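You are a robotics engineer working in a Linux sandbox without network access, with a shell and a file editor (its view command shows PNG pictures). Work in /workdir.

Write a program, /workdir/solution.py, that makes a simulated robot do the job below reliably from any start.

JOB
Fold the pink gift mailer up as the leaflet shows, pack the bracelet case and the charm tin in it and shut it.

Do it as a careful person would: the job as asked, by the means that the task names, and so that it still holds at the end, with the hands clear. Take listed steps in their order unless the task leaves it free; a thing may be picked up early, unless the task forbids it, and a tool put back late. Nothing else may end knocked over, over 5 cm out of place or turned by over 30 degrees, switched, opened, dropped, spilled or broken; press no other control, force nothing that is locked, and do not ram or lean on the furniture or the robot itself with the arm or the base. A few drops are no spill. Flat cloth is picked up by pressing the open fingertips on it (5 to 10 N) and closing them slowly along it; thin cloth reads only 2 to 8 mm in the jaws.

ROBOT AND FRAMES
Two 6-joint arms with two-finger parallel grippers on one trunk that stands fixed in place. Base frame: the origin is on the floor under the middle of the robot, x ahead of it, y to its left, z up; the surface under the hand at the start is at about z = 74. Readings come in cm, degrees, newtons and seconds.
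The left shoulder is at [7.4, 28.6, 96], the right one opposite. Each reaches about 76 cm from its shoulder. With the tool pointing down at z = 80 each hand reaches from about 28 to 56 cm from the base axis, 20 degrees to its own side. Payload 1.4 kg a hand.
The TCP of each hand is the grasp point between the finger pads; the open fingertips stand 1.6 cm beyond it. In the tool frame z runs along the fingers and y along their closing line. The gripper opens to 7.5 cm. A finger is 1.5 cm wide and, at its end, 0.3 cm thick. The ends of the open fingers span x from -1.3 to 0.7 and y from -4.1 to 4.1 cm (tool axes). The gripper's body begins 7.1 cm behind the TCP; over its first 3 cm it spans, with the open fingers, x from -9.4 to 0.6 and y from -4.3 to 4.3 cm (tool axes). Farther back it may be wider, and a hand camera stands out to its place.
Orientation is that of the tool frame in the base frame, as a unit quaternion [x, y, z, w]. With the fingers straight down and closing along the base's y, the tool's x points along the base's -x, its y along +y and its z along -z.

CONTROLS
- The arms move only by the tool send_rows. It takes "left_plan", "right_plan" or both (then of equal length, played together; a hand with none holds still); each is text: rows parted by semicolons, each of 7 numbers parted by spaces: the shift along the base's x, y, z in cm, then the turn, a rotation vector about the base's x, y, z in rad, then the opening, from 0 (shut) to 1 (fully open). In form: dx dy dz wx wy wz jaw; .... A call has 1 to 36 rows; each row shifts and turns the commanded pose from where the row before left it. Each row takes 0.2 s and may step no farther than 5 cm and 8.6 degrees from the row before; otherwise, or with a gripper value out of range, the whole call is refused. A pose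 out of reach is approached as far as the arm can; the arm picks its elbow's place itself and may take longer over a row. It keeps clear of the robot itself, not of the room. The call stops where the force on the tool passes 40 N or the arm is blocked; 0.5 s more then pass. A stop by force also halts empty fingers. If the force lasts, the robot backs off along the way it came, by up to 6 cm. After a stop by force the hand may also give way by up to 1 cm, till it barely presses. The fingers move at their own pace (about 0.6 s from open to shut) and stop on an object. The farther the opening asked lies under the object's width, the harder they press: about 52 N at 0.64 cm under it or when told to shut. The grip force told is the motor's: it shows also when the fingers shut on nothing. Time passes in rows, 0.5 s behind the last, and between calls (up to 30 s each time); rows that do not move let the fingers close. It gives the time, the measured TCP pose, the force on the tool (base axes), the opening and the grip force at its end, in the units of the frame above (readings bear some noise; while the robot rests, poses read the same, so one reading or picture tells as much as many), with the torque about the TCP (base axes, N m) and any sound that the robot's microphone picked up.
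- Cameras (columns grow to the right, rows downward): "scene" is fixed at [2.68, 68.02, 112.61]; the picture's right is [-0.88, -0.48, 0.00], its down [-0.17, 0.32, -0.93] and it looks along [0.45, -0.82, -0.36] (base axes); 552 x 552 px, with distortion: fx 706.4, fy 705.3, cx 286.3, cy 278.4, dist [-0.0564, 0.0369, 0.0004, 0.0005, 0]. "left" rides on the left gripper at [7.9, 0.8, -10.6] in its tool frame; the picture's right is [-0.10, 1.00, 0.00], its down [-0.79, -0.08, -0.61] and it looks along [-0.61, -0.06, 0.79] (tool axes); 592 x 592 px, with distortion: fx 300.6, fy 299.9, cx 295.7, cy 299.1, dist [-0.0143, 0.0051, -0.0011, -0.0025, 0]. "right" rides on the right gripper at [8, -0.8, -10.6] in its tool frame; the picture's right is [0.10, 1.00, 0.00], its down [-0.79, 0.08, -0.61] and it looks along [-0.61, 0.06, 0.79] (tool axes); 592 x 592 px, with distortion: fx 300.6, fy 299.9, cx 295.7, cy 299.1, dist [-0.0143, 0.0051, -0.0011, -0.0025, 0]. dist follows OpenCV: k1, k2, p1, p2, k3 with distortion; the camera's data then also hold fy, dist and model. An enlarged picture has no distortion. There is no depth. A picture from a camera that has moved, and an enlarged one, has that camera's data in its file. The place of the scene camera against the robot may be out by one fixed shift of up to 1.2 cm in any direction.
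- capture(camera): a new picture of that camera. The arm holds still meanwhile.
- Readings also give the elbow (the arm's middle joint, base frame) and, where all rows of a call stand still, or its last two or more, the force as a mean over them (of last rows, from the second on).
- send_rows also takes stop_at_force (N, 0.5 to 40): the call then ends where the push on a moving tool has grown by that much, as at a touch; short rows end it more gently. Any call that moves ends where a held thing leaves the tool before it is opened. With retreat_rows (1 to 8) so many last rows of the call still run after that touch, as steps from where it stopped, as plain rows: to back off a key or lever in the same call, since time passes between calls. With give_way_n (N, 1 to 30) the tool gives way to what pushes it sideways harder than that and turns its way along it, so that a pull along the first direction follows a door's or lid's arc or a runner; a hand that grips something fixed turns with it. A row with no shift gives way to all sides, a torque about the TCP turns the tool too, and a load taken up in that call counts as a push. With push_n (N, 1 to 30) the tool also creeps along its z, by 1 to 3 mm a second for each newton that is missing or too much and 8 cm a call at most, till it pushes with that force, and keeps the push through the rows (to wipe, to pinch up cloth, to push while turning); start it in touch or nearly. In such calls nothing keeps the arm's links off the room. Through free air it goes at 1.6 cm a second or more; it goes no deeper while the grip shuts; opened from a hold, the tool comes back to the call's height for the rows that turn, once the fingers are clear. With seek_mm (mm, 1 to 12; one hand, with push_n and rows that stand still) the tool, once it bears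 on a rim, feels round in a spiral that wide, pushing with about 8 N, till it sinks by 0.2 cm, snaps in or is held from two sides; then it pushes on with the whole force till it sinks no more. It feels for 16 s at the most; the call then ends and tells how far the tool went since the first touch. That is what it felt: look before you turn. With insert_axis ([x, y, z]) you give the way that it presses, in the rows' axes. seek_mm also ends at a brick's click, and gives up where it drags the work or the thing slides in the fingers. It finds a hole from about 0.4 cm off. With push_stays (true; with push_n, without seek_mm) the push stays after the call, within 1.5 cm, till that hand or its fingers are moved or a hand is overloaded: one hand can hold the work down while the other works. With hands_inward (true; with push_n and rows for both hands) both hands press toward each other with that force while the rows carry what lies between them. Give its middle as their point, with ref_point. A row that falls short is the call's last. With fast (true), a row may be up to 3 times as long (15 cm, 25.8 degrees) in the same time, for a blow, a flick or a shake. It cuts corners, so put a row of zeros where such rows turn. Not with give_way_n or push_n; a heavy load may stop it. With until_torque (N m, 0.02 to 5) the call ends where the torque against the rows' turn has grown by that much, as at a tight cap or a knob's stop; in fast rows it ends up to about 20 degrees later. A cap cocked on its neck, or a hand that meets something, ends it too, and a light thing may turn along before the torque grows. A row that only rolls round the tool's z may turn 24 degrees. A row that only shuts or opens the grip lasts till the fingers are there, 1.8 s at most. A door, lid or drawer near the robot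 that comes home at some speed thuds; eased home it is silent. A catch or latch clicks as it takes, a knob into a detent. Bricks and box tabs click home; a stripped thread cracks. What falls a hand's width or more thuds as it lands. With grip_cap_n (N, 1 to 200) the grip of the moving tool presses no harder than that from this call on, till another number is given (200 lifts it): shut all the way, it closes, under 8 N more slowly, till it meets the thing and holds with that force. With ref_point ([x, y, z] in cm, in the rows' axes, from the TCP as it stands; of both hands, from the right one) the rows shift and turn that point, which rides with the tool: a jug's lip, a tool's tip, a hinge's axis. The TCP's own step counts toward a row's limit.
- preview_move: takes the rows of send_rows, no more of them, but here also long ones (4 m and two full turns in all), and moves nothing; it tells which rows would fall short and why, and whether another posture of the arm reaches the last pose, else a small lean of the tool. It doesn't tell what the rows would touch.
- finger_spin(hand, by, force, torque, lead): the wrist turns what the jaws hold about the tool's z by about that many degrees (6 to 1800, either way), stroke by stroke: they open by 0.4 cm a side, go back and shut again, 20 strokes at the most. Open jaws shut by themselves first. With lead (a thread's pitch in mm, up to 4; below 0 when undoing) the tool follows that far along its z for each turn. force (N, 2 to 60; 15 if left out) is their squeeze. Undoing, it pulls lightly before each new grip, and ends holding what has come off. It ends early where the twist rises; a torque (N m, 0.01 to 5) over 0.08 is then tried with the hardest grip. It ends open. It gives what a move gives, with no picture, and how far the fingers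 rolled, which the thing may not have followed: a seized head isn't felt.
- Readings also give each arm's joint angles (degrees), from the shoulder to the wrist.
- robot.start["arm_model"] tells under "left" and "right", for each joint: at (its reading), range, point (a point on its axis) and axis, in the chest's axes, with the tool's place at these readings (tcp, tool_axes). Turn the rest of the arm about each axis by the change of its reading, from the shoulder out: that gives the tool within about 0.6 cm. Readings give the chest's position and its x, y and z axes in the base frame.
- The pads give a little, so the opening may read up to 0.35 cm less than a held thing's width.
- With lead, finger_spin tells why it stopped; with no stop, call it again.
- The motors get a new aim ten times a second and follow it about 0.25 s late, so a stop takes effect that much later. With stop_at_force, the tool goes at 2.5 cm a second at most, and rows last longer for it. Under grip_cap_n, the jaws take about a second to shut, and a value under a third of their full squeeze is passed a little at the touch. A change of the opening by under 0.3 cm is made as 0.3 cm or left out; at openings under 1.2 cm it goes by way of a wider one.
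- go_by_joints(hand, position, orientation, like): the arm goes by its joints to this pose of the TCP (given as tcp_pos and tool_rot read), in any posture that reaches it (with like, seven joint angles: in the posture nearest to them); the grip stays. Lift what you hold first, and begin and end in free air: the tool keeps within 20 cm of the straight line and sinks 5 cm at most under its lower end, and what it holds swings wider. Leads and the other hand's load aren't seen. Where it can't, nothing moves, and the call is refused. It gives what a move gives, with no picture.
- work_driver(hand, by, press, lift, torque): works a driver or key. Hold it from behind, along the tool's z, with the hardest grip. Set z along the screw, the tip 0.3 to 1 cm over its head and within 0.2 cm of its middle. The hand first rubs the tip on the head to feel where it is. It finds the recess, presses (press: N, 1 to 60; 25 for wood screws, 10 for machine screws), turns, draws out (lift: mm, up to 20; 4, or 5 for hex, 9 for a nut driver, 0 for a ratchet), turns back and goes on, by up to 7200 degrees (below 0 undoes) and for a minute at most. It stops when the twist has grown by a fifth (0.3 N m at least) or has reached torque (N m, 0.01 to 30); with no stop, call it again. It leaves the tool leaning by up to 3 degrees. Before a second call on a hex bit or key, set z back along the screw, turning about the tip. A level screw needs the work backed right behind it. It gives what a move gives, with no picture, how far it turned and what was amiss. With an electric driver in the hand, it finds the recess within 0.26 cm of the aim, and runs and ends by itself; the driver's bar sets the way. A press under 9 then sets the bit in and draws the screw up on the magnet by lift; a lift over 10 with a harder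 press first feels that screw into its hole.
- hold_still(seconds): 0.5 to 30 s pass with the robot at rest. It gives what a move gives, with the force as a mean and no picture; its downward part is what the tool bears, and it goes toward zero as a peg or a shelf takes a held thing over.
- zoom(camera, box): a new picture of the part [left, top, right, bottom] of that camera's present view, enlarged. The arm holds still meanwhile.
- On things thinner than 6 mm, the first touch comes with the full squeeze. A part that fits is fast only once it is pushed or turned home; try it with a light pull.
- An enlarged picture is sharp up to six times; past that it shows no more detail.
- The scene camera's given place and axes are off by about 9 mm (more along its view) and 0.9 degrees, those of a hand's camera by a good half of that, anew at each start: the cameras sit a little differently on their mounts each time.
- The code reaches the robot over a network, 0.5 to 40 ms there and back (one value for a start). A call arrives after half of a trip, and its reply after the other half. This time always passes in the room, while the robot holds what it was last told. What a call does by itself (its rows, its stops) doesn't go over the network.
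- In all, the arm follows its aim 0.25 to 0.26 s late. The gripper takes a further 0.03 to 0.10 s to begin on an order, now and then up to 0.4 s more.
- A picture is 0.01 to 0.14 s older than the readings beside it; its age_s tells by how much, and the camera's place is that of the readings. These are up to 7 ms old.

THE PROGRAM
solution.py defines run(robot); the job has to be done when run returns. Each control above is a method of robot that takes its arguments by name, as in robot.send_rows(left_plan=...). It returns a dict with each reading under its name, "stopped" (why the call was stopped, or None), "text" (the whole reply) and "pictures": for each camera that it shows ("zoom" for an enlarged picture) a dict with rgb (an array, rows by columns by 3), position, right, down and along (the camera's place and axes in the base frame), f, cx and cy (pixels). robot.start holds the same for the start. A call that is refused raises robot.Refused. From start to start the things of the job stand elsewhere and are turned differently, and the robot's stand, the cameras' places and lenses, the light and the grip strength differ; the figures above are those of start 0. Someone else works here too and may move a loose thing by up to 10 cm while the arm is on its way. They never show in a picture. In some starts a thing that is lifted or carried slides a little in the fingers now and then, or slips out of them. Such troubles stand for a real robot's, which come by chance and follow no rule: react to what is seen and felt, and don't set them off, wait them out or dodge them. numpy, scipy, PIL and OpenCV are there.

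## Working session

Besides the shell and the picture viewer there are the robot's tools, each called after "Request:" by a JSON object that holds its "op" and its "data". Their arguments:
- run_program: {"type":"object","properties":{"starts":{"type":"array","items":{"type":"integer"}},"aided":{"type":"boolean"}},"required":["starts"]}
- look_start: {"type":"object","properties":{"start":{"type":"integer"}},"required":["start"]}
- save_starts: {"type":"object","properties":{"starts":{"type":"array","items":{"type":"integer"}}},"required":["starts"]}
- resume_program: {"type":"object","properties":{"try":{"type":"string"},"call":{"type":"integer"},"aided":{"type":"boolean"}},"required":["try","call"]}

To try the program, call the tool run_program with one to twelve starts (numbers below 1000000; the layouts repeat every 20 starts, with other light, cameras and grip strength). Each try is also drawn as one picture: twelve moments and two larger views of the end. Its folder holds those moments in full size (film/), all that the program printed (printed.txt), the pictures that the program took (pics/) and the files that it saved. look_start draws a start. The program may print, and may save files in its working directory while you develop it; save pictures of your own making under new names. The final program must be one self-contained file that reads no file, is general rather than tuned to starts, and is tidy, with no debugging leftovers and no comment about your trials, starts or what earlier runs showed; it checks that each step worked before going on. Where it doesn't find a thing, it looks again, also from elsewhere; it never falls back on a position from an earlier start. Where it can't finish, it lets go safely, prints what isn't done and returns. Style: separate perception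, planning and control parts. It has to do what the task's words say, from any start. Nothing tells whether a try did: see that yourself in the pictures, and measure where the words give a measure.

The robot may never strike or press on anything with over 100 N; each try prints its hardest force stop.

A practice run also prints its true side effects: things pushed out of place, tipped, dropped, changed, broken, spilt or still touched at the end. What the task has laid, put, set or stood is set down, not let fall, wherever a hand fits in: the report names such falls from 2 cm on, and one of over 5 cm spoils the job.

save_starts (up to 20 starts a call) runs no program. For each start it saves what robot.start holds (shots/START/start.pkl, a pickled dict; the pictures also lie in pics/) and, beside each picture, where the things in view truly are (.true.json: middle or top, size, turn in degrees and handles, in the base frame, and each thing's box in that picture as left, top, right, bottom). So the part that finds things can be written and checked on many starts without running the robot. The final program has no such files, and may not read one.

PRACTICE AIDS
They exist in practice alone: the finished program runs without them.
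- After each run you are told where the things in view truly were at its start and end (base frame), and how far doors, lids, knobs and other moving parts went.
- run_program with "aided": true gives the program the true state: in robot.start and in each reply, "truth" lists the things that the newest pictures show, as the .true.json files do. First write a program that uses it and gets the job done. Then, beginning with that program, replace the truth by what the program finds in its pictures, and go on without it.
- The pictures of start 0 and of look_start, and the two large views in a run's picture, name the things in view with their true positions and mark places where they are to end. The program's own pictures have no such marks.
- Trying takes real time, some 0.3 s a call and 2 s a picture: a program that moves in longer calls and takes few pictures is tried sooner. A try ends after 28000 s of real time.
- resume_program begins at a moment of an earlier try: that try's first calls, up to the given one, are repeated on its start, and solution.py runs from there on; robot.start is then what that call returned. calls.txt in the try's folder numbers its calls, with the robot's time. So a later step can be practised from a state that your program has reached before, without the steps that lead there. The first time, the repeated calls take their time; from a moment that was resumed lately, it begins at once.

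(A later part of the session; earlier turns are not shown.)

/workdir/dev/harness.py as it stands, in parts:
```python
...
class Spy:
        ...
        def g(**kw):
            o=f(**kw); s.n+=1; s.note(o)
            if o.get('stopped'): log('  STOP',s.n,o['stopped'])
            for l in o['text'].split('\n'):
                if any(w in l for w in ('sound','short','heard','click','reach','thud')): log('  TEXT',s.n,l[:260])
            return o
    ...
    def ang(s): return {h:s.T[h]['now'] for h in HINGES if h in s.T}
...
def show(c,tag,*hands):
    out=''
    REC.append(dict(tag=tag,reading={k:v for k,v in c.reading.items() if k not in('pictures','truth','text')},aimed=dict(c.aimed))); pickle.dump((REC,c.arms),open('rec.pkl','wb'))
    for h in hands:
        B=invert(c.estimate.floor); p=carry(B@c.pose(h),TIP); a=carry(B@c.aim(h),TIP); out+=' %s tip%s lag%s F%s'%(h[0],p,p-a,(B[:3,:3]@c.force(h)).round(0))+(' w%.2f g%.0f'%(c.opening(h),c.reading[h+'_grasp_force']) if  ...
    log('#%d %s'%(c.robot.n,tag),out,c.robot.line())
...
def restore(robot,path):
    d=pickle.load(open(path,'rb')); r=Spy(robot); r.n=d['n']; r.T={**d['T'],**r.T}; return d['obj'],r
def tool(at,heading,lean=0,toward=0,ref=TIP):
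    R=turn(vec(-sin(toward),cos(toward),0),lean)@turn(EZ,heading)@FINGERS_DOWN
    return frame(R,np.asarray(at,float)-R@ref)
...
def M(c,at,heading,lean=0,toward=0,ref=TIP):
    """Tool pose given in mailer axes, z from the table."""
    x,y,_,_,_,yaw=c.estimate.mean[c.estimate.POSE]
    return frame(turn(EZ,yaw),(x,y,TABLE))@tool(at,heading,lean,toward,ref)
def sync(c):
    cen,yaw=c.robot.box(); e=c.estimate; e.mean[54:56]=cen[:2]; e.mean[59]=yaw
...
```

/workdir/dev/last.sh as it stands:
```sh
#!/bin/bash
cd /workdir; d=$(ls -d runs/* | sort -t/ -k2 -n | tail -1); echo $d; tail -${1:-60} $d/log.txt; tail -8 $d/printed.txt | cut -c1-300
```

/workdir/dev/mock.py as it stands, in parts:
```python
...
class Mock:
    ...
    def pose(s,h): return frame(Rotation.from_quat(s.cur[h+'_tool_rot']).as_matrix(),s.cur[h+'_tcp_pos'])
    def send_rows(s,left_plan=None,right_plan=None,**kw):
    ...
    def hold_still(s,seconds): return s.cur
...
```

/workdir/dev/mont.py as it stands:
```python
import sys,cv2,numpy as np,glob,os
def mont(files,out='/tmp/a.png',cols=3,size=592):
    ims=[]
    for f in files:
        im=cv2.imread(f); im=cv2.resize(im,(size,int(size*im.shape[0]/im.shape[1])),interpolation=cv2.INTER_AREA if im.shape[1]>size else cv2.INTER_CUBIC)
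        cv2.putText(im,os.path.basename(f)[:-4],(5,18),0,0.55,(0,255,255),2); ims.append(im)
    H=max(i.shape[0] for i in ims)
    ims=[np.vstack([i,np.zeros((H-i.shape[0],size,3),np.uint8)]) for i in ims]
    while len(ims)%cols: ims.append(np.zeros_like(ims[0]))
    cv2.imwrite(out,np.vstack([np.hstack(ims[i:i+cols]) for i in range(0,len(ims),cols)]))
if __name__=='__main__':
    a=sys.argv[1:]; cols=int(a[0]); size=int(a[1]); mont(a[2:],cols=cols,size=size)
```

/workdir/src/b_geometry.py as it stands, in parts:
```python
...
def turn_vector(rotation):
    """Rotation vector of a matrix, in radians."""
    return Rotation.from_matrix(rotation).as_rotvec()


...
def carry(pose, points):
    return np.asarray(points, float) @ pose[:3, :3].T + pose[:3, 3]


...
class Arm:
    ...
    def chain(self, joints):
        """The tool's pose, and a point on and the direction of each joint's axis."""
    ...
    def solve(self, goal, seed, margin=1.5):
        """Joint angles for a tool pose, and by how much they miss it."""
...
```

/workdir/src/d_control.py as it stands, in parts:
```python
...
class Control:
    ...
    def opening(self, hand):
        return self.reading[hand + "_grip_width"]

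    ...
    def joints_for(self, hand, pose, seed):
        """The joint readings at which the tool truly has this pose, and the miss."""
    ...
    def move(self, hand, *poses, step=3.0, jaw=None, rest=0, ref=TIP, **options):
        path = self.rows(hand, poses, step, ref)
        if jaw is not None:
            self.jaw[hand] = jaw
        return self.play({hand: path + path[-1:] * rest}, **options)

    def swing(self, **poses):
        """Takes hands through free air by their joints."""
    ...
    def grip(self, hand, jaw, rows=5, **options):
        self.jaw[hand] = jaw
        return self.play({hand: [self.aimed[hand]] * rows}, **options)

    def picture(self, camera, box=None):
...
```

```bash
cd /workdir; cat > dev/stiff.py <<'EOF'
from harness import *
REC,arms=pickle.load(open(sys.argv[1],'rb'))
h=sys.argv[2]
for d in REC:
    R=d['reading']; q=np.array(R[h+'_joint angles'])[JOINTS]; pose,P,Ax=arms[h].chain(q)
    F=np.array(R[h+'_force']); T=np.array(R[h+'_ft_torque'])
    tau=(np.cross(Ax,(pose[:3,3]-P)/100)@F+Ax@T)
    print('%-7s'%d['tag'],'dq',q-d['aimed'][h],'tau',tau)
EOF
cd dev; python3 stiff.py ../runs/013_start14/rec.pkl left; python3 stiff.py ../runs/013_start14/rec.pkl right | head -3; cd ..; ls runs/013_start14/pics; python3 dev/mont.py 2 700 runs/013_start14/pics/*_right.png runs/013_start14/pics/0*_scene.png
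```

```text
hold    dq [ 0.04 -1.16  1.75 -0.81  0.22  0.51] tau [-0.51  1.99  2.88  2.52  0.05  0.49]
down    dq [ 0.   -1.34  0.98  0.44  0.42  0.58] tau [ 0.32 -6.25 -3.61 -0.63  0.37 -0.1 ]
pinch   dq [ 0.13 -1.07  0.54  0.45  0.81  0.42] tau [ 0.2  -1.59  1.    2.37  0.01  0.39]
phi10   dq [-0.08 -0.29 -0.88  1.87  0.11 -0.03] tau [ 0.37 -5.12 -3.82 -1.07  0.08 -0.19]
phi20   dq [ 0.16 -0.54 -0.63  2.16  0.86 -0.34] tau [ 0.49 -5.79 -4.15 -1.04  0.25 -0.31]
phi30   dq [ 0.34 -0.86 -0.27  2.68  1.   -0.43] tau [ 2.16 -6.38 -3.54 -0.5   0.04 -0.24]
phi45   dq [-0.92 -1.19 -0.51  1.03 -1.7   0.85] tau [-1.07 -8.41 -3.93 -1.43  1.61 -0.24]
phi60   dq [0. 0. 0. 0. 0. 0.] tau [-3.57 -3.48 -2.45 -1.24  1.44 -0.22]
open    dq [ 0.   0.1 -0.3 -1.6  1.4 -1.2] tau [-2.04 -4.07 -2.04 -0.5   1.19 -0.32]
up      dq [0. 0. 0. 0. 0. 0.] tau [-2.19 -3.73 -4.03 -1.5   0.66 -0.48]
wait10  dq [0. 0. 0. 0. 0. 0.] tau [-2.19 -3.73 -4.03 -1.5   0.66 -0.48]
hold    dq [ 0.01 -0.75 -0.54  2.39  0.25 -0.38] tau [-0.2  -5.38 -1.52  0.76 -0.1   0.01]
down    dq [ 0.01 -0.75 -0.54  2.29  0.25 -0.28] tau [-0.25 -5.56 -2.03  0.44 -0.08  0.04]
pinch   dq [ 0.01 -0.75 -0.54  2.39  0.25 -0.18] tau [-0.14 -5.71 -1.8   0.63 -0.16  0.09]
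039_scene.json
039_scene.png
043_scene.json
043_scene.png
045_right.json
045_right.png
053_scene.json
053_scene.png
054_right.json
054_right.png
059_scene.json
059_scene.png
```

View /workdir/runs/013_start14/film.png

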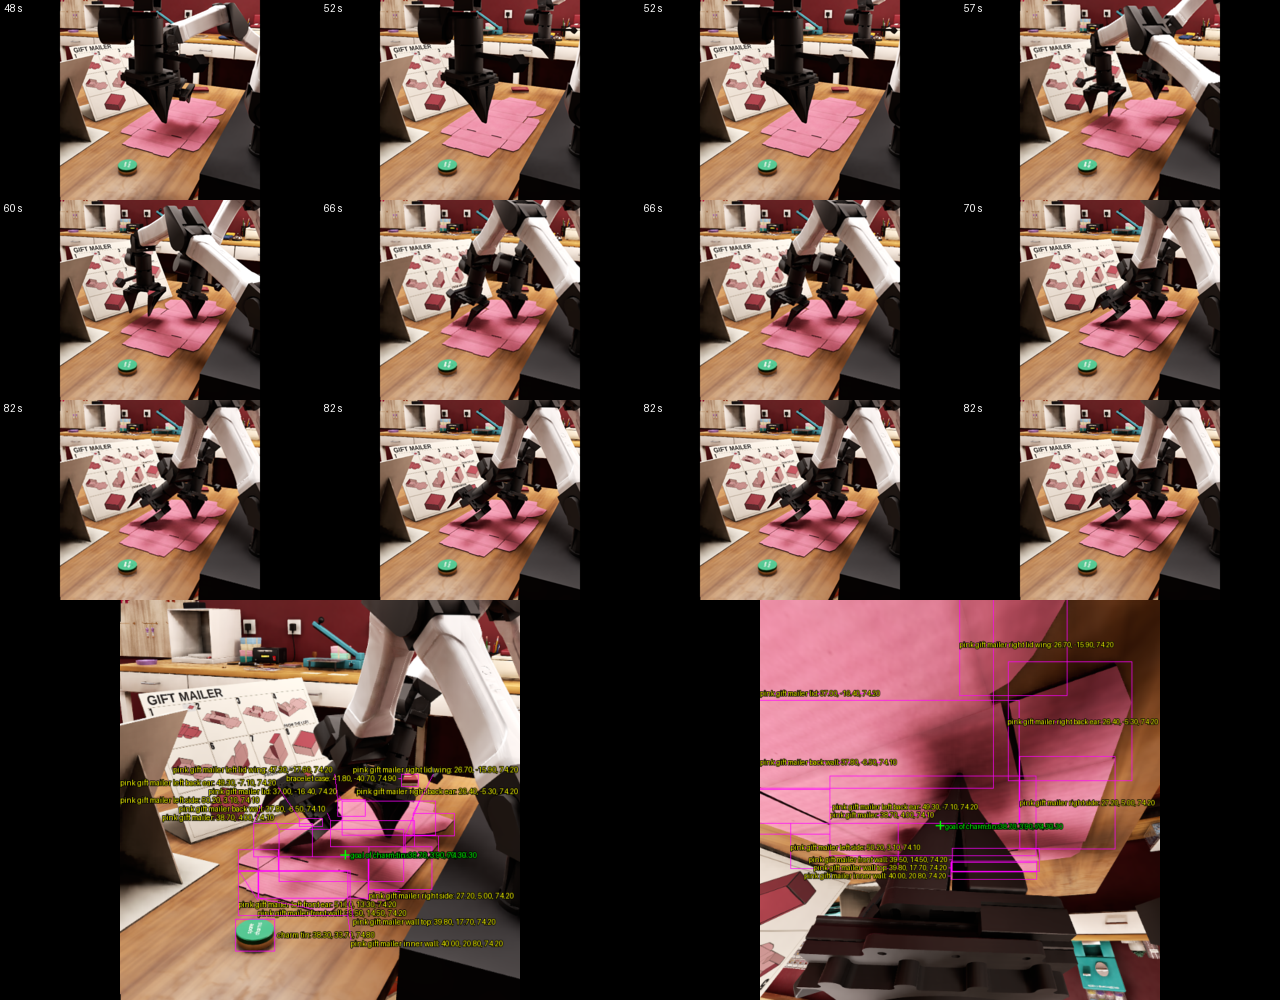

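```bash
cd /workdir; cat > solution.py <<'EOF'
import sys,re; sys.path.insert(0,'/workdir/dev')
from harness import *
def run(robot):
    c,r=restore(robot,'/workdir/runs/008_start14/ck_cal.pkl'); c.robot=r; e=c.estimate
    c.picture('scene')
    def G(phi,w,press,y=3,out=0):
        E=vec(8.65+5.73*cos(phi)+0.15*sin(phi)+out,0.15+5.73*sin(phi)-0.15*cos(phi)); rho=np.degrees(np.arcsin((E[1]-0.3)/w))
        P=M(c,(E[0],y,E[1]),-90,rho,180,ref=vec(0.15,w/2,1.6)); P[:3,3]+=press*P[:3,2]
        return P
    c.jaw['left']=1.0
    c.swing(right=M(c,(0,-20,6),90,30,-90),left=G(0,7.5,-4,out=0.3)); c.picture('right'); c.picture('scene')
    for press,cap,w1 in ((1.3,10,6.3),(1.7,15,6.0)):
        sync(c)
        c.move('left',G(0,7.5,-1,out=0.2),G(0,7.5,press*0.6,out=0.2),step=1); show(c,'down','left')
        c.move('left',G(0,7.1,press),G(4,7.1,press),step=0.2,jaw=w1/7.5,grip_cap_n=cap); show(c,'pinch','left')
        for phi in (12,20,30,45,55):
            c.move('left',G(phi,max(w1,c.opening('left')),press),step=0.5); show(c,'phi%d'%phi,'left')
            if r.ang()['far side']<5: break
        c.picture('scene')
        ok=r.ang()['far side']>5
        c.grip('left',1.0); show(c,'open','left')
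        c.move('left',G(phi,7.5,-4)); show(c,'up','left')
        if ok: break
    c.robot.hold_still(seconds=10); show(c,'wait10'); c.picture('scene')
EOF
python3 dev/mock.py 14 /workdir/runs/008_start14/ck_cal.pkl
```

```text
mock ok
```

Request:
{"op": "resume_program", "data": {"try": "008_start14", "call": 29, "aided": true}}

```text
start 14: the program ran to its end; ended at 91 s after 23 calls; force stops 0; side effects: none; picture: runs/014_start14/film.png
truly, at the start (base frame, cm): pink gift mailer middle [38.2, 3.9, 74.1], turned 177.0 degrees; bracelet case middle [41.8, -40.7, 74.9], turned 24.0 degrees; pink gift mailer inside top [38.2, 3.7, 74.3], turned 177.0 degrees; charm tin middle [38.3, 33.7, 74.8], turned -66.0 degrees; pink gift mailer wall top middle [38.8, 17.6, 74.1], turned to -0.0 degrees (shut 90.0, open 0.0); pink gift mailer front wall middle [38.7, 14.4, 74.1], turned to -0.0 degrees (shut 90.0, open 0.0); pink gift mailer inner wall middle [38.9, 20.7, 74.1], turned to -0.0 degrees (shut 90.0, open 0.0); pink gift mailer right front ear middle [27.2, 14.6, 74.1], turned to -0.0 degrees (shut 90.0, open 0.0); pink gift mailer left front ear middle [50.1, 13.6, 74.1], turned to -0.0 degrees (shut 90.0, open 0.0); pink gift mailer right lid wing middle [26.8, -16.5, 74.1], turned to 0.0 degrees (shut 90.0, open 0.0); pink gift mailer right side middle [26.7, 4.4, 74.1], turned to -0.0 degrees (shut 90.0, open 0.0); pink gift mailer lid middle [37.2, -16.6, 74.1], turned to 0.0 degrees (shut 90.0, open 0.0); pink gift mailer right back ear middle [26.2, -5.9, 74.1], turned to 0.0 degrees (shut 90.0, open 0.0); pink gift mailer back wall middle [37.7, -6.7, 74.1], turned to -0.0 degrees (shut 90.0, open 0.0); pink gift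 mailer lid flap middle [36.8, -26.2, 74.1], turned to 0.0 degrees (shut 90.0, open 0.0); pink gift mailer left side middle [49.7, 3.3, 74.1], turned to -0.0 degrees (shut 90.0, open 0.0)
truly, at the end (base frame, cm): pink gift mailer middle [39.9, 3.7, 74.2], turned 178.0 degrees; bracelet case middle [41.8, -40.7, 74.9], turned 24.0 degrees; pink gift mailer inside top [39.9, 3.6, 74.3], turned 178.0 degrees; charm tin middle [38.3, 33.7, 74.8], turned -66.0 degrees; pink gift mailer lid middle [39.2, -16.8, 74.2], turned to -0.0 degrees (shut 90.0, open 0.0); pink gift mailer left side middle [51.4, 3.3, 74.5], turned to 6.7 degrees (shut 90.0, open 0.0); pink gift mailer front wall middle [40.2, 14.2, 74.2], turned to 0.0 degrees (shut 90.0, open 0.0); pink gift mailer right lid wing middle [28.8, -16.8, 74.2], turned to -0.0 degrees (shut 90.0, open 0.0); pink gift mailer lid flap middle [38.9, -26.3, 74.2], turned to 0.0 degrees (shut 90.0, open 0.0); pink gift mailer left front ear middle [51.7, 13.6, 74.5], turned to -0.0 degrees (shut 90.0, open 0.0); pink gift mailer back wall middle [39.5, -6.8, 74.2], turned to -0.0 degrees (shut 90.0, open 0.0); pink gift mailer wall top middle [40.3, 17.4, 74.2], turned to -0.0 degrees (shut 90.0, open 0.0); pink gift mailer left lid wing middle [49.6, -17.5, 74.2], turned to 0.2 degrees (shut 90.0, open 0.0); pink gift mailer right back ear middle [28.0, -6.2, 74.2], turned to 0.2 degrees (shut 90.0, open 0.0); pink gift mailer inner wall middle [40.4, 20.6, 74.2], turned to -0.0 degrees (shut 90.0, open 0.0); pink gift mailer left back ear middle [51.0, -6.9, 74.5], turned to 0.0 degrees (shut 90.0, open 0.0)
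truly, parts that move: pink gift mailer wall top turns from 90 (shut) to 0 (open) degrees: -0 at the start, -0 to -0 on the way, -0 at the end; pink gift mailer front wall turns from 90 (shut) to 0 (open) degrees: -0 at the start, -0 to 0.3 on the way, 0 at the end; pink gift mailer inner wall turns from 90 (shut) to 0 (open) degrees: -0 at the start, -0 to -0 on the way, -0 at the end; pink gift mailer right front ear turns from 90 (shut) to 0 (open) degrees: -0 at the start, -0 to -0 on the way, -0 at the end; pink gift mailer left front ear turns from 90 (shut) to 0 (open) degrees: -0 at the start, -0 to -0 on the way, -0 at the end; pink gift mailer right lid wing turns from 90 (shut) to 0 (open) degrees: 0 at the start, 0 to 0 on the way, -0 at the end; pink gift mailer right side turns from 90 (shut) to 0 (open) degrees: -0 at the start, -0 to -0 on the way, -0 at the end; pink gift mailer lid turns from 90 (shut) to 0 (open) degrees: 0 at the start, -0.1 to 0 on the way, -0 at the end
```

```bash
cd /workdir; dev/last.sh
```

```text
runs/014_start14
#34 down  l tip[10.66  3.24 -0.  ] lag[-0.14  0.24  0.77] F[ 3. -2.  8.] w7.47 g0 box 38.2 3.9 74.1 y-3 t0 | 
#35 pinch  l tip[10.77  3.15  0.04] lag[-0.07  0.15  1.14] F[ 6. -3. 15.] w6.53 g8 box 38.1 3.8 74.1 y-3 t0 | fS=4
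#36 phi12  l tip[10.79  3.33  0.4 ] lag[-0.44  0.33  1.09] F[ 3. -3. 17.] w6.50 g6 box 38.1 3.8 74.1 y-3 t0 | fS=11
#37 phi20  l tip[10.68  3.39  0.79] lag[-0.58  0.39  1.06] F[-1. -3. 19.] w6.38 g0 box 38.1 3.8 74.1 y-3 t0 | 
#39 open  l tip[11.12  3.3   1.25] lag[-0.14  0.29  1.52] F[ 2. -1.  3.] w7.47 g0 box 38.0 3.8 74.1 y-3 t0 | 
#40 up  l tip[10.01  2.97  4.72] lag[ 0.47 -0.03 -0.16] F[ 0.  1. -2.] w7.50 g0 box 37.9 3.8 74.2 y-2 t0 | 
#41 down  l tip[10.87  3.03 -0.11] lag[0.08 0.03 0.91] F[ 4. -2. 13.] w7.47 g0 box 37.9 3.9 74.1 y-2 t0 | 
#42 pinch  l tip[10.86  3.05 -0.05] lag[0.01 0.05 1.45] F[ 4. -2. 20.] w6.75 g14 box 37.9 3.8 74.1 y-2 t0 | fS=4
#43 phi12  l tip[10.82  3.09  0.33] lag[-0.35  0.09  1.41] F[ 0. -2. 21.] w6.72 g12 box 37.9 3.8 74.1 y-2 t0 | fS=12
#44 phi20  l tip[10.71  3.18  0.71] lag[-0.54  0.18  1.37] F[-2. -2. 23.] w6.67 g10 box 37.9 3.9 74.1 y-2 t0 | fS=20
#45 phi30  l tip[10.86  3.25  1.12] lag[-0.41  0.25  1.25] F[-5. -4. 23.] w5.97 g0 box 37.9 3.8 74.1 y-2 t0 | fS=7
#46 phi45  l tip[12.    3.23  2.04] lag[0.44 0.23 1.31] F[-9. -2. 17.] w5.95 g0 box 39.8 3.9 74.1 y-2 t0 | fS=7
#47 phi55  l tip[11.92  3.19  2.45] lag[0.61 0.19 1.21] F[-2.  0. 11.] w5.95 g0 box 40.1 3.8 74.1 y-2 t0 | fS=7
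#49 open  l tip[12.35  3.16  3.1 ] lag[1.04 0.16 1.86] F[-4.  2. 11.] w7.40 g0 box 40.2 3.8 74.1 y-2 t0 | fS=7
#50 up  l tip[7.32 2.84 5.9 ] lag[ 0.65 -0.16  0.31] F[ 0.  1. -3.] w7.45 g0 box 39.9 3.7 74.2 y-2 t0 | fS=7
#51 wait10  box 39.9 3.7 74.2 y-2 t0 | fS=7
```

```bash
cd /workdir/dev; cat > fitclear3.py <<'EOF'
from harness import *
from scipy.optimize import least_squares
out,arms=pickle.load(open('/workdir/runs/010_start14/probe.pkl','rb'))
D=[];B=[]
for kind,k,p,why,lp,lq,j in out:
    if k is None or 'meet' not in why or k<1: continue
    p=p.copy(); p[:3,3]+= vec(0.375,0,0) if kind=='body' else vec(0,-0.375,0)
    q,m=arms['right'].solve(p,arms['right'].rest)
    if m<0.1: (B if 'body' in why else D).append((p,lp,arms['right'].chain(q)[1],arms['left'].chain(lq)[1]))
print(len(D),len(B))
def seg(a,b,n=14): return a+(b-a)*np.linspace(0,1,n)[:,None]
def balls(T,P,x):
    a=carry(T,(x[0],0,x[1])); b=carry(T,(x[2],0,x[3]))
    S=[np.c_[seg(a,b),np.linspace(x[4],x[5],14)]]
    S.append(np.c_[seg(P[2],P[3]),np.full(14,x[6])]); S.append(np.c_[seg(P[3],P[4],5),np.full(5,x[7])]); S.append(np.c_[seg(P[4],P[5],4),np.full(4,x[8])])
    return np.vstack(S)
def gap(d,x):
    A,C=balls(d[0],d[2],x),balls(d[1],d[3],x); g=np.linalg.norm(A[:,None,:3]-C[None,:,:3],axis=2)-A[:,3:]-C[None,:,3]
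    return g.min(),np.unravel_index(g.argmin(),g.shape)
best=None
for x0 in ([-4.4,-13,0,0,5,5,4,4,4],[-4.4,-13,-4,-4,5,5,4,5,5],[0,-13,0,0,5,3,4,4,4],[-4.4,-13,0,0,6,2,5,5,5]):
    s=least_squares(lambda x:[gap(d,x)[0] for d in D],x0,loss='soft_l1',f_scale=0.3)
    r=np.array([gap(d,s.x)[0] for d in D]); print(s.x,r.std(),np.percentile(r,[0,5,50,95,100]))
    if best is None or s.cost<best.cost: best=s
import collections; print(collections.Counter(tuple(int(v) for v in gap(d,best.x)[1]) for d in D))
EOF
python3 fitclear3.py
```

```text
189 112
[-5.69 -8.76  2.9   3.48  3.92  0.07  5.48  4.84  4.05] 0.9624196330146725 [-3.46 -1.29 -0.02  1.39  3.71]
[ -4.83  -7.91  -3.61 -17.56   4.32   2.04   5.51   4.85   3.93] 1.1293935203199927 [-4.19 -1.35  0.02  1.56  6.25]
[  8.58 -14.12  -5.07  -8.07  -1.77   4.22   5.37   4.84  -0.03] 0.9532824128152622 [-4.1  -1.36 -0.    1.45  3.9 ]
[-5.61 -8.64  3.72  5.55  3.97 -0.54  5.5   4.84  3.01] 0.965786195361941 [-3.58 -1.31 -0.02  1.38  3.68]
Counter({(32, 32): 52, (13, 32): 21, (13, 13): 13, (32, 13): 13, (27, 32): 10, (32, 27): 9, (32, 31): 9, (31, 32): 8, (32, 30): 8, (30, 32): 7, (13, 31): 3, (32, 24): 3, (13, 12): 3, (26, 32): 2, (4, 13): 2, (32, 26): 2, (32, 3): 2, (13, 30): 2, (32, 25): 2, (32, 0): 2, (32, 5): 2, (5, 13): 1, (25, 32): 1, (0, 32): 1, (32, 18): 1, (11, 13): 1, (4, 32): 1, (23, 32): 1, (4, 27): 1, (13, 8): 1, (32, 9): 1, (13, 4): 1, (32, 10): 1, (32, 22): 1, (13, 27): 1})
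```

```bash
cd /workdir; cat > solution.py <<'EOF'
import sys,re; sys.path.insert(0,'/workdir/dev')
from harness import *
def run(robot):
    c,r=restore(robot,'/workdir/runs/008_start14/ck_cal.pkl'); c.robot=r; e=c.estimate
    c.picture('scene'); h='left'
    def G(rho,w,press,a=0.35,y=3):
        return M(c,(8.65-a,y,0.3-press),-90,rho,180,ref=vec(0.15,-w/2-0.12,1.6))
    def go(seq,tag,**kw):
        rows=[];last=c.sent[h];q=c.aimed[h]
        for rho,w,press,wc in seq:
            q,m=c.joints_for(h,G(rho,w,press),q); assert m<0.3; P=c.arms[h].chain(q)[0]
            rows.append(' '.join('%.5f'%v for v in [*(P[:3,3]-last[:3,3]),*turn_vector(P[:3,:3]@last[:3,:3].T),wc/7.5])); last=P
        c.reading=r.send_rows(left_plan='; '.join(rows),**kw); c.sent[h]=last; c.aimed[h]=q; c.jaw[h]=wc/7.5; show(c,tag,h)
    c.jaw[h]=6.4/7.5
    c.swing(right=M(c,(4,-16,6),70,35,-90),left=G(-2,6.4,-4)); c.picture('right'); c.picture('scene')
    c.move(h,G(-2,6.4,-1),G(-3,6.4,1.2),step=1); show(c,'down',h)
    go([(-2,6.1,1.5,5.2)]*3+[(k,5.95,1.5,5.2) for k in range(0,21,4)],'20',grip_cap_n=13)
    go([(k,5.9,1.5,5.2) for k in range(24,39,4)],'36')
    go([(36,6.3,1.0,7.0),(36,7,0.8,7.0)]+[(k,7,0.8,7.0) for k in range(30,-1,-6)],'regrip'); c.picture('right')
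    p0=r.ang()['far side']; 
    if p0<8: return
    def W(phi,rho): return 5.73*cos(phi-rho)+0.15*sin(phi-rho)+0.23*cos(rho)
    go([(0,W(p0,0),1.0,W(p0,0)-0.5)]*3+[(k,W(p0+k,k),1.0,W(p0+k,k)-0.5) for k in range(5,31,5)],'stick',grip_cap_n=8)
    for phis in ((55,60,65),(70,75,80),(85,90)):
        go([(25,W(p,25),0.8,W(p,25)-0.2) for p in phis],'slide%d'%phis[-1])
    c.picture('right'); c.picture('scene')
    for rho,hold in ((10,0),(10,20),(20,0),(20,20),(30,0)):
        if rho==10 and not hold: go([(20,2,0.5,2),(15,1.2,0.5,1.2),(10,0.3,0.4,0),(10,0.3,0.4,0)],'shut')
        else: go([(rho-10,2,0.4,1.5),(rho-5,1,0.4,0),(rho,0.3,0.4,0),(rho,0.3,0.4,0)],'shut%d'%rho)
        if hold: r.hold_still(seconds=hold); show(c,'held')
        go([(rho-5,1.5,0.4,2.5),(rho-10,3,0.4,4),(rho-15,4,0.4,4),(rho-15,4,0.4,4)],'open')
    r.hold_still(seconds=30); show(c,'wait'); c.picture('scene')
EOF
python3 dev/mock.py 14 /workdir/runs/008_start14/ck_cal.pkl
```

```text
Traceback (most recent call last):
  File "/workdir/dev/mock.py", line 40, in <module>
    runpy.run_path('/workdir/solution.py')['run'](Mock(int(sys.argv[1]),sys.argv[2] if len(sys.argv)>2 else None)); print('mock ok')
    ~~~~~~~~~~~~~~~~~~~~~~~~~~~~~~~~~~~~~~~~~~~~~^^^^^^^^^^^^^^^^^^^^^^^^^^^^^^^^^^^^^^^^^^^^^^^^^^^^^^^^^^^^^^^^^
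  File "/workdir/solution.py", line 15, in run
    c.swing(right=M(c,(4,-16,6),70,35,-90),left=G(-2,6.4,-4)); c.picture('right'); c.picture('scene')
    ~~~~~~~^^^^^^^^^^^^^^^^^^^^^^^^^^^^^^^^^^^^^^^^^^^^^^^^^^
  File "/workdir/src/d_control.py", line 115, in swing
    raise Trouble(f"the {hand} hand cannot reach its place")
harness.Trouble: the left hand cannot reach its place
```

Request:
{"op": "resume_program", "data": {"try": "008_start14", "call": 29, "aided": true}}

```text
start 14: the program crashed; ended at 52 s after 1 calls; force stops 0; side effects: none; picture: runs/015_start14/film.png
truly, at the start (base frame, cm): pink gift mailer middle [38.2, 3.9, 74.1], turned 177.0 degrees; bracelet case middle [41.8, -40.7, 74.9], turned 24.0 degrees; pink gift mailer inside top [38.2, 3.7, 74.3], turned 177.0 degrees; charm tin middle [38.3, 33.7, 74.8], turned -66.0 degrees; pink gift mailer wall top middle [38.8, 17.6, 74.1], turned to -0.0 degrees (shut 90.0, open 0.0); pink gift mailer front wall middle [38.7, 14.4, 74.1], turned to -0.0 degrees (shut 90.0, open 0.0); pink gift mailer inner wall middle [38.9, 20.7, 74.1], turned to -0.0 degrees (shut 90.0, open 0.0); pink gift mailer right front ear middle [27.2, 14.6, 74.1], turned to -0.0 degrees (shut 90.0, open 0.0); pink gift mailer left front ear middle [50.1, 13.6, 74.1], turned to -0.0 degrees (shut 90.0, open 0.0); pink gift mailer right lid wing middle [26.8, -16.5, 74.1], turned to 0.0 degrees (shut 90.0, open 0.0); pink gift mailer right side middle [26.7, 4.4, 74.1], turned to -0.0 degrees (shut 90.0, open 0.0); pink gift mailer lid middle [37.2, -16.6, 74.1], turned to 0.0 degrees (shut 90.0, open 0.0); pink gift mailer right back ear middle [26.2, -5.9, 74.1], turned to 0.0 degrees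 (shut 90.0, open 0.0); pink gift mailer back wall middle [37.7, -6.7, 74.1], turned to -0.0 degrees (shut 90.0, open 0.0); pink gift mailer lid flap middle [36.8, -26.2, 74.1], turned to 0.0 degrees (shut 90.0, open 0.0); pink gift mailer left side middle [49.7, 3.3, 74.1], turned to -0.0 degrees (shut 90.0, open 0.0)
truly, at the end (base frame, cm): pink gift mailer middle [38.2, 3.9, 74.1], turned 177.0 degrees; bracelet case middle [41.8, -40.7, 74.9], turned 24.0 degrees; pink gift mailer inside top [38.2, 3.7, 74.3], turned 177.0 degrees; charm tin middle [38.3, 33.7, 74.8], turned -66.0 degrees; pink gift mailer lid flap middle [36.8, -26.2, 74.1], turned to 0.0 degrees (shut 90.0, open 0.0); pink gift mailer inner wall middle [38.9, 20.7, 74.1], turned to -0.0 degrees (shut 90.0, open 0.0); pink gift mailer right lid wing middle [26.8, -16.5, 74.1], turned to 0.0 degrees (shut 90.0, open 0.0); pink gift mailer right front ear middle [27.2, 14.6, 74.1], turned to -0.0 degrees (shut 90.0, open 0.0); pink gift mailer wall top middle [38.8, 17.6, 74.1], turned to -0.0 degrees (shut 90.0, open 0.0); pink gift mailer lid middle [37.2, -16.6, 74.1], turned to 0.0 degrees (shut 90.0, open 0.0); pink gift mailer front wall middle [38.7, 14.4, 74.1], turned to -0.0 degrees (shut 90.0, open 0.0); pink gift mailer left lid wing middle [47.6, -17.4, 74.1], turned to 0.0 degrees (shut 90.0, open 0.0); pink gift mailer right back ear middle [26.2, -5.9, 74.1], turned to 0.0 degrees (shut 90.0, open 0.0); pink gift mailer right side middle [26.7, 4.4, 74.1], turned to -0.0 degrees (shut 90.0, open 0.0); pink gift mailer back wall middle [37.7, -6.7, 74.1], turned to -0.0 degrees (shut 90.0, open 0.0); pink gift mailer left front ear middle [50.1, 13.6, 74.1], turned to -0.0 degrees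 (shut 90.0, open 0.0)
truly, parts that move: pink gift mailer wall top turns from 90 (shut) to 0 (open) degrees: -0 at the start, -0 to -0 on the way, -0 at the end; pink gift mailer front wall turns from 90 (shut) to 0 (open) degrees: -0 at the start, -0 to -0 on the way, -0 at the end; pink gift mailer inner wall turns from 90 (shut) to 0 (open) degrees: -0 at the start, -0 to -0 on the way, -0 at the end; pink gift mailer right front ear turns from 90 (shut) to 0 (open) degrees: -0 at the start, -0 to -0 on the way, -0 at the end; pink gift mailer left front ear turns from 90 (shut) to 0 (open) degrees: -0 at the start, -0 to -0 on the way, -0 at the end; pink gift mailer right lid wing turns from 90 (shut) to 0 (open) degrees: 0 at the start, 0 to 0 on the way, 0 at the end; pink gift mailer right side turns from 90 (shut) to 0 (open) degrees: -0 at the start, -0 to -0 on the way, -0 at the end; pink gift mailer lid turns from 90 (shut) to 0 (open) degrees: 0 at the start, 0 to 0 on the way, 0 at the end
Traceback (most recent call last):
  File "solution.py", line 15, in run
    c.swing(right=M(c,(4,-16,6),70,35,-90),left=G(-2,6.4,-4)); c.picture('right'); c.picture('scene')
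    ~~~~~~~^^^^^^^^^^^^^^^^^^^^^^^^^^^^^^^^^^^^^^^^^^^^^^^^^^
  File "/workdir/src/d_control.py", line 115, in swing
    raise Trouble(f"the {hand} hand cannot reach its place")
harness.Trouble: the left hand cannot reach its place
```

```bash
cd /workdir; dev/last.sh
```

```text
runs/015_start14
  File "solution.py", line 15, in run
    c.swing(right=M(c,(4,-16,6),70,35,-90),left=G(-2,6.4,-4)); c.picture('right'); c.picture('scene')
    ~~~~~~~^^^^^^^^^^^^^^^^^^^^^^^^^^^^^^^^^^^^^^^^^^^^^^^^^^
  File "/workdir/src/d_control.py", line 115, in swing
    raise Trouble(f"the {hand} hand cannot reach its place")
harness.Trouble: the left hand cannot reach its placetail: cannot open 'runs/015_start14/log.txt' for reading: No such file or directory
```

```bash
cd /workdir; sed -i 's/a=0.35,y=3/a=0.35,y=5.5/; s/left=G(-2,6.4,-4)/left=G(3,6.4,-3)/' solution.py; python3 dev/mock.py 14 /workdir/runs/008_start14/ck_cal.pkl
```

```text
mock ok
```

Request:
{"op": "resume_program", "data": {"try": "008_start14", "call": 29, "aided": true}}

```text
start 14: the program ran to its end; ended at 65 s after 9 calls; force stops 0; side effects: gift mailer left side is still touched; picture: runs/016_start14/film.png
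truly, at the start (base frame, cm): pink gift mailer middle [38.2, 3.9, 74.1], turned 177.0 degrees; bracelet case middle [41.8, -40.7, 74.9], turned 24.0 degrees; pink gift mailer inside top [38.2, 3.7, 74.3], turned 177.0 degrees; charm tin middle [38.3, 33.7, 74.8], turned -66.0 degrees; pink gift mailer wall top middle [38.8, 17.6, 74.1], turned to -0.0 degrees (shut 90.0, open 0.0); pink gift mailer front wall middle [38.7, 14.4, 74.1], turned to -0.0 degrees (shut 90.0, open 0.0); pink gift mailer inner wall middle [38.9, 20.7, 74.1], turned to -0.0 degrees (shut 90.0, open 0.0); pink gift mailer right front ear middle [27.2, 14.6, 74.1], turned to -0.0 degrees (shut 90.0, open 0.0); pink gift mailer left front ear middle [50.1, 13.6, 74.1], turned to -0.0 degrees (shut 90.0, open 0.0); pink gift mailer right lid wing middle [26.8, -16.5, 74.1], turned to 0.0 degrees (shut 90.0, open 0.0); pink gift mailer right side middle [26.7, 4.4, 74.1], turned to -0.0 degrees (shut 90.0, open 0.0); pink gift mailer lid middle [37.2, -16.6, 74.1], turned to 0.0 degrees (shut 90.0, open 0.0); pink gift mailer right back ear middle [26.2, -5.9, 74.1], turned to 0.0 degrees (shut 90.0, open 0.0); pink gift mailer back wall middle [37.7, -6.7, 74.1], turned to -0.0 degrees (shut 90.0, open 0.0); pink gift mailer lid flap middle [36.8, -26.2, 74.1], turned to 0.0 degrees (shut 90.0, open 0.0); pink gift mailer left side middle [49.7, 3.3, 74.1], turned to -0.0 degrees (shut 90.0, open 0.0)
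truly, at the end (base frame, cm): pink gift mailer middle [39.6, 3.7, 74.2], turned 175.0 degrees; bracelet case middle [41.8, -40.7, 74.9], turned 24.0 degrees; pink gift mailer inside top [39.6, 3.5, 74.3], turned 175.0 degrees; charm tin middle [38.3, 33.7, 74.8], turned -66.0 degrees; pink gift mailer left front ear middle [51.9, 12.9, 74.3], turned to 0.0 degrees (shut 90.0, open 0.0); pink gift mailer left side middle [51.1, 2.7, 74.3], turned to 4.0 degrees (shut 90.0, open 0.0); pink gift mailer lid middle [37.8, -16.7, 74.2], turned to -0.0 degrees (shut 90.0, open 0.0); pink gift mailer back wall middle [38.7, -6.8, 74.2], turned to 0.0 degrees (shut 90.0, open 0.0); pink gift mailer left lid wing middle [48.2, -18.0, 74.2], turned to 0.1 degrees (shut 90.0, open 0.0); pink gift mailer left back ear middle [50.2, -7.5, 74.3], turned to 0.0 degrees (shut 90.0, open 0.0); pink gift mailer front wall middle [40.5, 14.2, 74.2], turned to 0.0 degrees (shut 90.0, open 0.0); pink gift mailer wall top middle [40.8, 17.4, 74.2], turned to -0.0 degrees (shut 90.0, open 0.0); pink gift mailer lid flap middle [37.0, -26.2, 74.2], turned to -0.0 degrees (shut 90.0, open 0.0); pink gift mailer right lid wing middle [27.5, -16.2, 74.2], turned to -0.0 degrees (shut 90.0, open 0.0); pink gift mailer inner wall middle [41.1, 20.5, 74.2], turned to -0.0 degrees (shut 90.0, open 0.0); pink gift mailer right back ear middle [27.3, -5.5, 74.2], turned to 0.0 degrees (shut 90.0, open 0.0)
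truly, parts that move: pink gift mailer wall top turns from 90 (shut) to 0 (open) degrees: -0 at the start, -0 to -0 on the way, -0 at the end; pink gift mailer front wall turns from 90 (shut) to 0 (open) degrees: -0 at the start, -0 to -0 on the way, 0 at the end; pink gift mailer inner wall turns from 90 (shut) to 0 (open) degrees: -0 at the start, -0 to -0 on the way, -0 at the end; pink gift mailer right front ear turns from 90 (shut) to 0 (open) degrees: -0 at the start, -0 to -0 on the way, -0 at the end; pink gift mailer left front ear turns from 90 (shut) to 0 (open) degrees: -0 at the start, -0 to -0 on the way, 0 at the end; pink gift mailer right lid wing turns from 90 (shut) to 0 (open) degrees: 0 at the start, 0 to 0 on the way, -0 at the end; pink gift mailer right side turns from 90 (shut) to 0 (open) degrees: -0 at the start, -0 to -0 on the way, -0 at the end; pink gift mailer lid turns from 90 (shut) to 0 (open) degrees: 0 at the start, 0 to 0 on the way, -0 at the end
```

```bash
cd /workdir; dev/last.sh
```

```text
runs/016_start14
#34 down  l tip[11.73  5.5  -0.1 ] lag[0.11 0.   1.12] F[-3. -0. 12.] w6.40 g0 box 38.2 3.9 74.2 y-3 t0 | 
#35 20  l tip[11.07  5.61  0.94] lag[-0.14  0.11  1.23] F[-4. -3. 22.] w5.67 g8 box 38.2 3.9 74.1 y-3 t0 | fS=23
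#36 36  l tip[11.36  5.64  1.7 ] lag[0.57 0.14 1.25] F[-4. -1. 15.] w5.33 g0 box 38.8 4.0 74.2 y-3 t0 | fS=3
#37 regrip  l tip[13.87  5.03  0.37] lag[ 1.94 -0.47  1.02] F[-1.  0.  9.] w7.00 g0 box 39.6 3.7 74.2 y-5 t0 | fS=4
```

```bash
cd /workdir; cat > solution.py <<'EOF'
import sys,re; sys.path.insert(0,'/workdir/dev')
from harness import *
def run(robot):
    c,r=restore(robot,'/workdir/runs/008_start14/ck_cal.pkl'); c.robot=r; e=c.estimate
    h='left'
    for base,hd in ((vec(27,32,74),0),(vec(46,30,74),-90)):
        T=lambda dx,dy,dz:tool(base+(dx,dy,dz),hd,0,0)
        c.move(h,T(0,0,8)); c.move(h,T(0,0,1)); show(c,'free',h)
        for d in ((0,0,-0.5),(0,0,-1),(0,0,-1.5),(1,0,-1.5),(2,0,-1.5),(3,0,-1.5),(1,0,-1.5),(-1,0,-1.5),(-2,0,-1.5),(-3,0,-1.5),(0,0,-1.5),(0,1,-1.5),(0,2,-1.5),(0,3,-1.5),(0,1,-1.5),(0,-1,-1.5),(0,-2,-1.5),(0,-3,-1.5),(0,0,-1.5)):
            c.move(h,T(*d),step=0.5,rest=3); show(c,'%g,%g,%g'%d,h)
        c.move(h,T(0,0,8))
EOF
python3 dev/mock.py 14 /workdir/runs/008_start14/ck_cal.pkl
```

```text
mock ok
```

Request:
{"op": "resume_program", "data": {"try": "008_start14", "call": 29}}

```text
start 14: the program ran to its end; ended at 125 s after 44 calls; force stops 17, the hardest at 64 N; side effects: none; picture: runs/017_start14/film.png
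truly, at the start (base frame, cm): pink gift mailer middle [38.2, 3.9, 74.1], turned 177.0 degrees; bracelet case middle [41.8, -40.7, 74.9], turned 24.0 degrees; pink gift mailer inside top [38.2, 3.7, 74.3], turned 177.0 degrees; charm tin middle [38.3, 33.7, 74.8], turned -66.0 degrees; pink gift mailer wall top middle [38.8, 17.6, 74.1], turned to -0.0 degrees (shut 90.0, open 0.0); pink gift mailer front wall middle [38.7, 14.4, 74.1], turned to -0.0 degrees (shut 90.0, open 0.0); pink gift mailer inner wall middle [38.9, 20.7, 74.1], turned to -0.0 degrees (shut 90.0, open 0.0); pink gift mailer right front ear middle [27.2, 14.6, 74.1], turned to -0.0 degrees (shut 90.0, open 0.0); pink gift mailer left front ear middle [50.1, 13.6, 74.1], turned to -0.0 degrees (shut 90.0, open 0.0); pink gift mailer right lid wing middle [26.8, -16.5, 74.1], turned to 0.0 degrees (shut 90.0, open 0.0); pink gift mailer right side middle [26.7, 4.4, 74.1], turned to -0.0 degrees (shut 90.0, open 0.0); pink gift mailer lid middle [37.2, -16.6, 74.1], turned to 0.0 degrees (shut 90.0, open 0.0); pink gift mailer right back ear middle [26.2, -5.9, 74.1], turned to 0.0 degrees (shut 90.0, open 0.0); pink gift mailer back wall middle [37.7, -6.7, 74.1], turned to -0.0 degrees (shut 90.0, open 0.0); pink gift mailer lid flap middle [36.8, -26.2, 74.1], turned to 0.0 degrees (shut 90.0, open 0.0); pink gift mailer left side middle [49.7, 3.3, 74.1], turned to -0.0 degrees (shut 90.0, open 0.0)
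truly, at the end (base frame, cm): pink gift mailer middle [38.2, 3.9, 74.1], turned 177.0 degrees; bracelet case middle [41.8, -40.7, 74.9], turned 24.0 degrees; pink gift mailer inside top [38.2, 3.7, 74.3], turned 177.0 degrees; charm tin middle [38.3, 33.7, 74.8], turned -66.0 degrees; pink gift mailer inner wall middle [38.9, 20.7, 74.1], turned to -0.0 degrees (shut 90.0, open 0.0); pink gift mailer wall top middle [38.8, 17.6, 74.1], turned to -0.0 degrees (shut 90.0, open 0.0); pink gift mailer left front ear middle [50.1, 13.6, 74.1], turned to -0.0 degrees (shut 90.0, open 0.0); pink gift mailer front wall middle [38.7, 14.4, 74.1], turned to -0.0 degrees (shut 90.0, open 0.0); folding leaflet middle [65.1, 39.0, 87.3], turned 90.0 degrees; pink gift mailer lid flap middle [36.8, -26.2, 74.1], turned to 0.0 degrees (shut 90.0, open 0.0); pink gift mailer right front ear middle [27.2, 14.6, 74.1], turned to -0.0 degrees (shut 90.0, open 0.0); pink gift mailer left side middle [49.7, 3.3, 74.1], turned to -0.0 degrees (shut 90.0, open 0.0); pink gift mailer right lid wing middle [26.8, -16.5, 74.1], turned to 0.0 degrees (shut 90.0, open 0.0); pink gift mailer lid middle [37.2, -16.6, 74.1], turned to 0.0 degrees (shut 90.0, open 0.0); pink gift mailer right side middle [26.7, 4.4, 74.1], turned to -0.0 degrees (shut 90.0, open 0.0); pink gift mailer left lid wing middle [47.6, -17.4, 74.1], turned to 0.0 degrees (shut 90.0, open 0.0)
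truly, parts that move: pink gift mailer wall top turns from 90 (shut) to 0 (open) degrees: -0 at the start, -0 to -0 on the way, -0 at the end; pink gift mailer front wall turns from 90 (shut) to 0 (open) degrees: -0 at the start, -0 to -0 on the way, -0 at the end; pink gift mailer inner wall turns from 90 (shut) to 0 (open) degrees: -0 at the start, -0 to -0 on the way, -0 at the end; pink gift mailer right front ear turns from 90 (shut) to 0 (open) degrees: -0 at the start, -0 to -0 on the way, -0 at the end; pink gift mailer left front ear turns from 90 (shut) to 0 (open) degrees: -0 at the start, -0 to -0 on the way, -0 at the end; pink gift mailer right lid wing turns from 90 (shut) to 0 (open) degrees: 0 at the start, 0 to 0 on the way, 0 at the end; pink gift mailer right side turns from 90 (shut) to 0 (open) degrees: -0 at the start, -0 to -0 on the way, -0 at the end; pink gift mailer lid turns from 90 (shut) to 0 (open) degrees: 0 at the start, 0 to 0 on the way, 0 at the end
```

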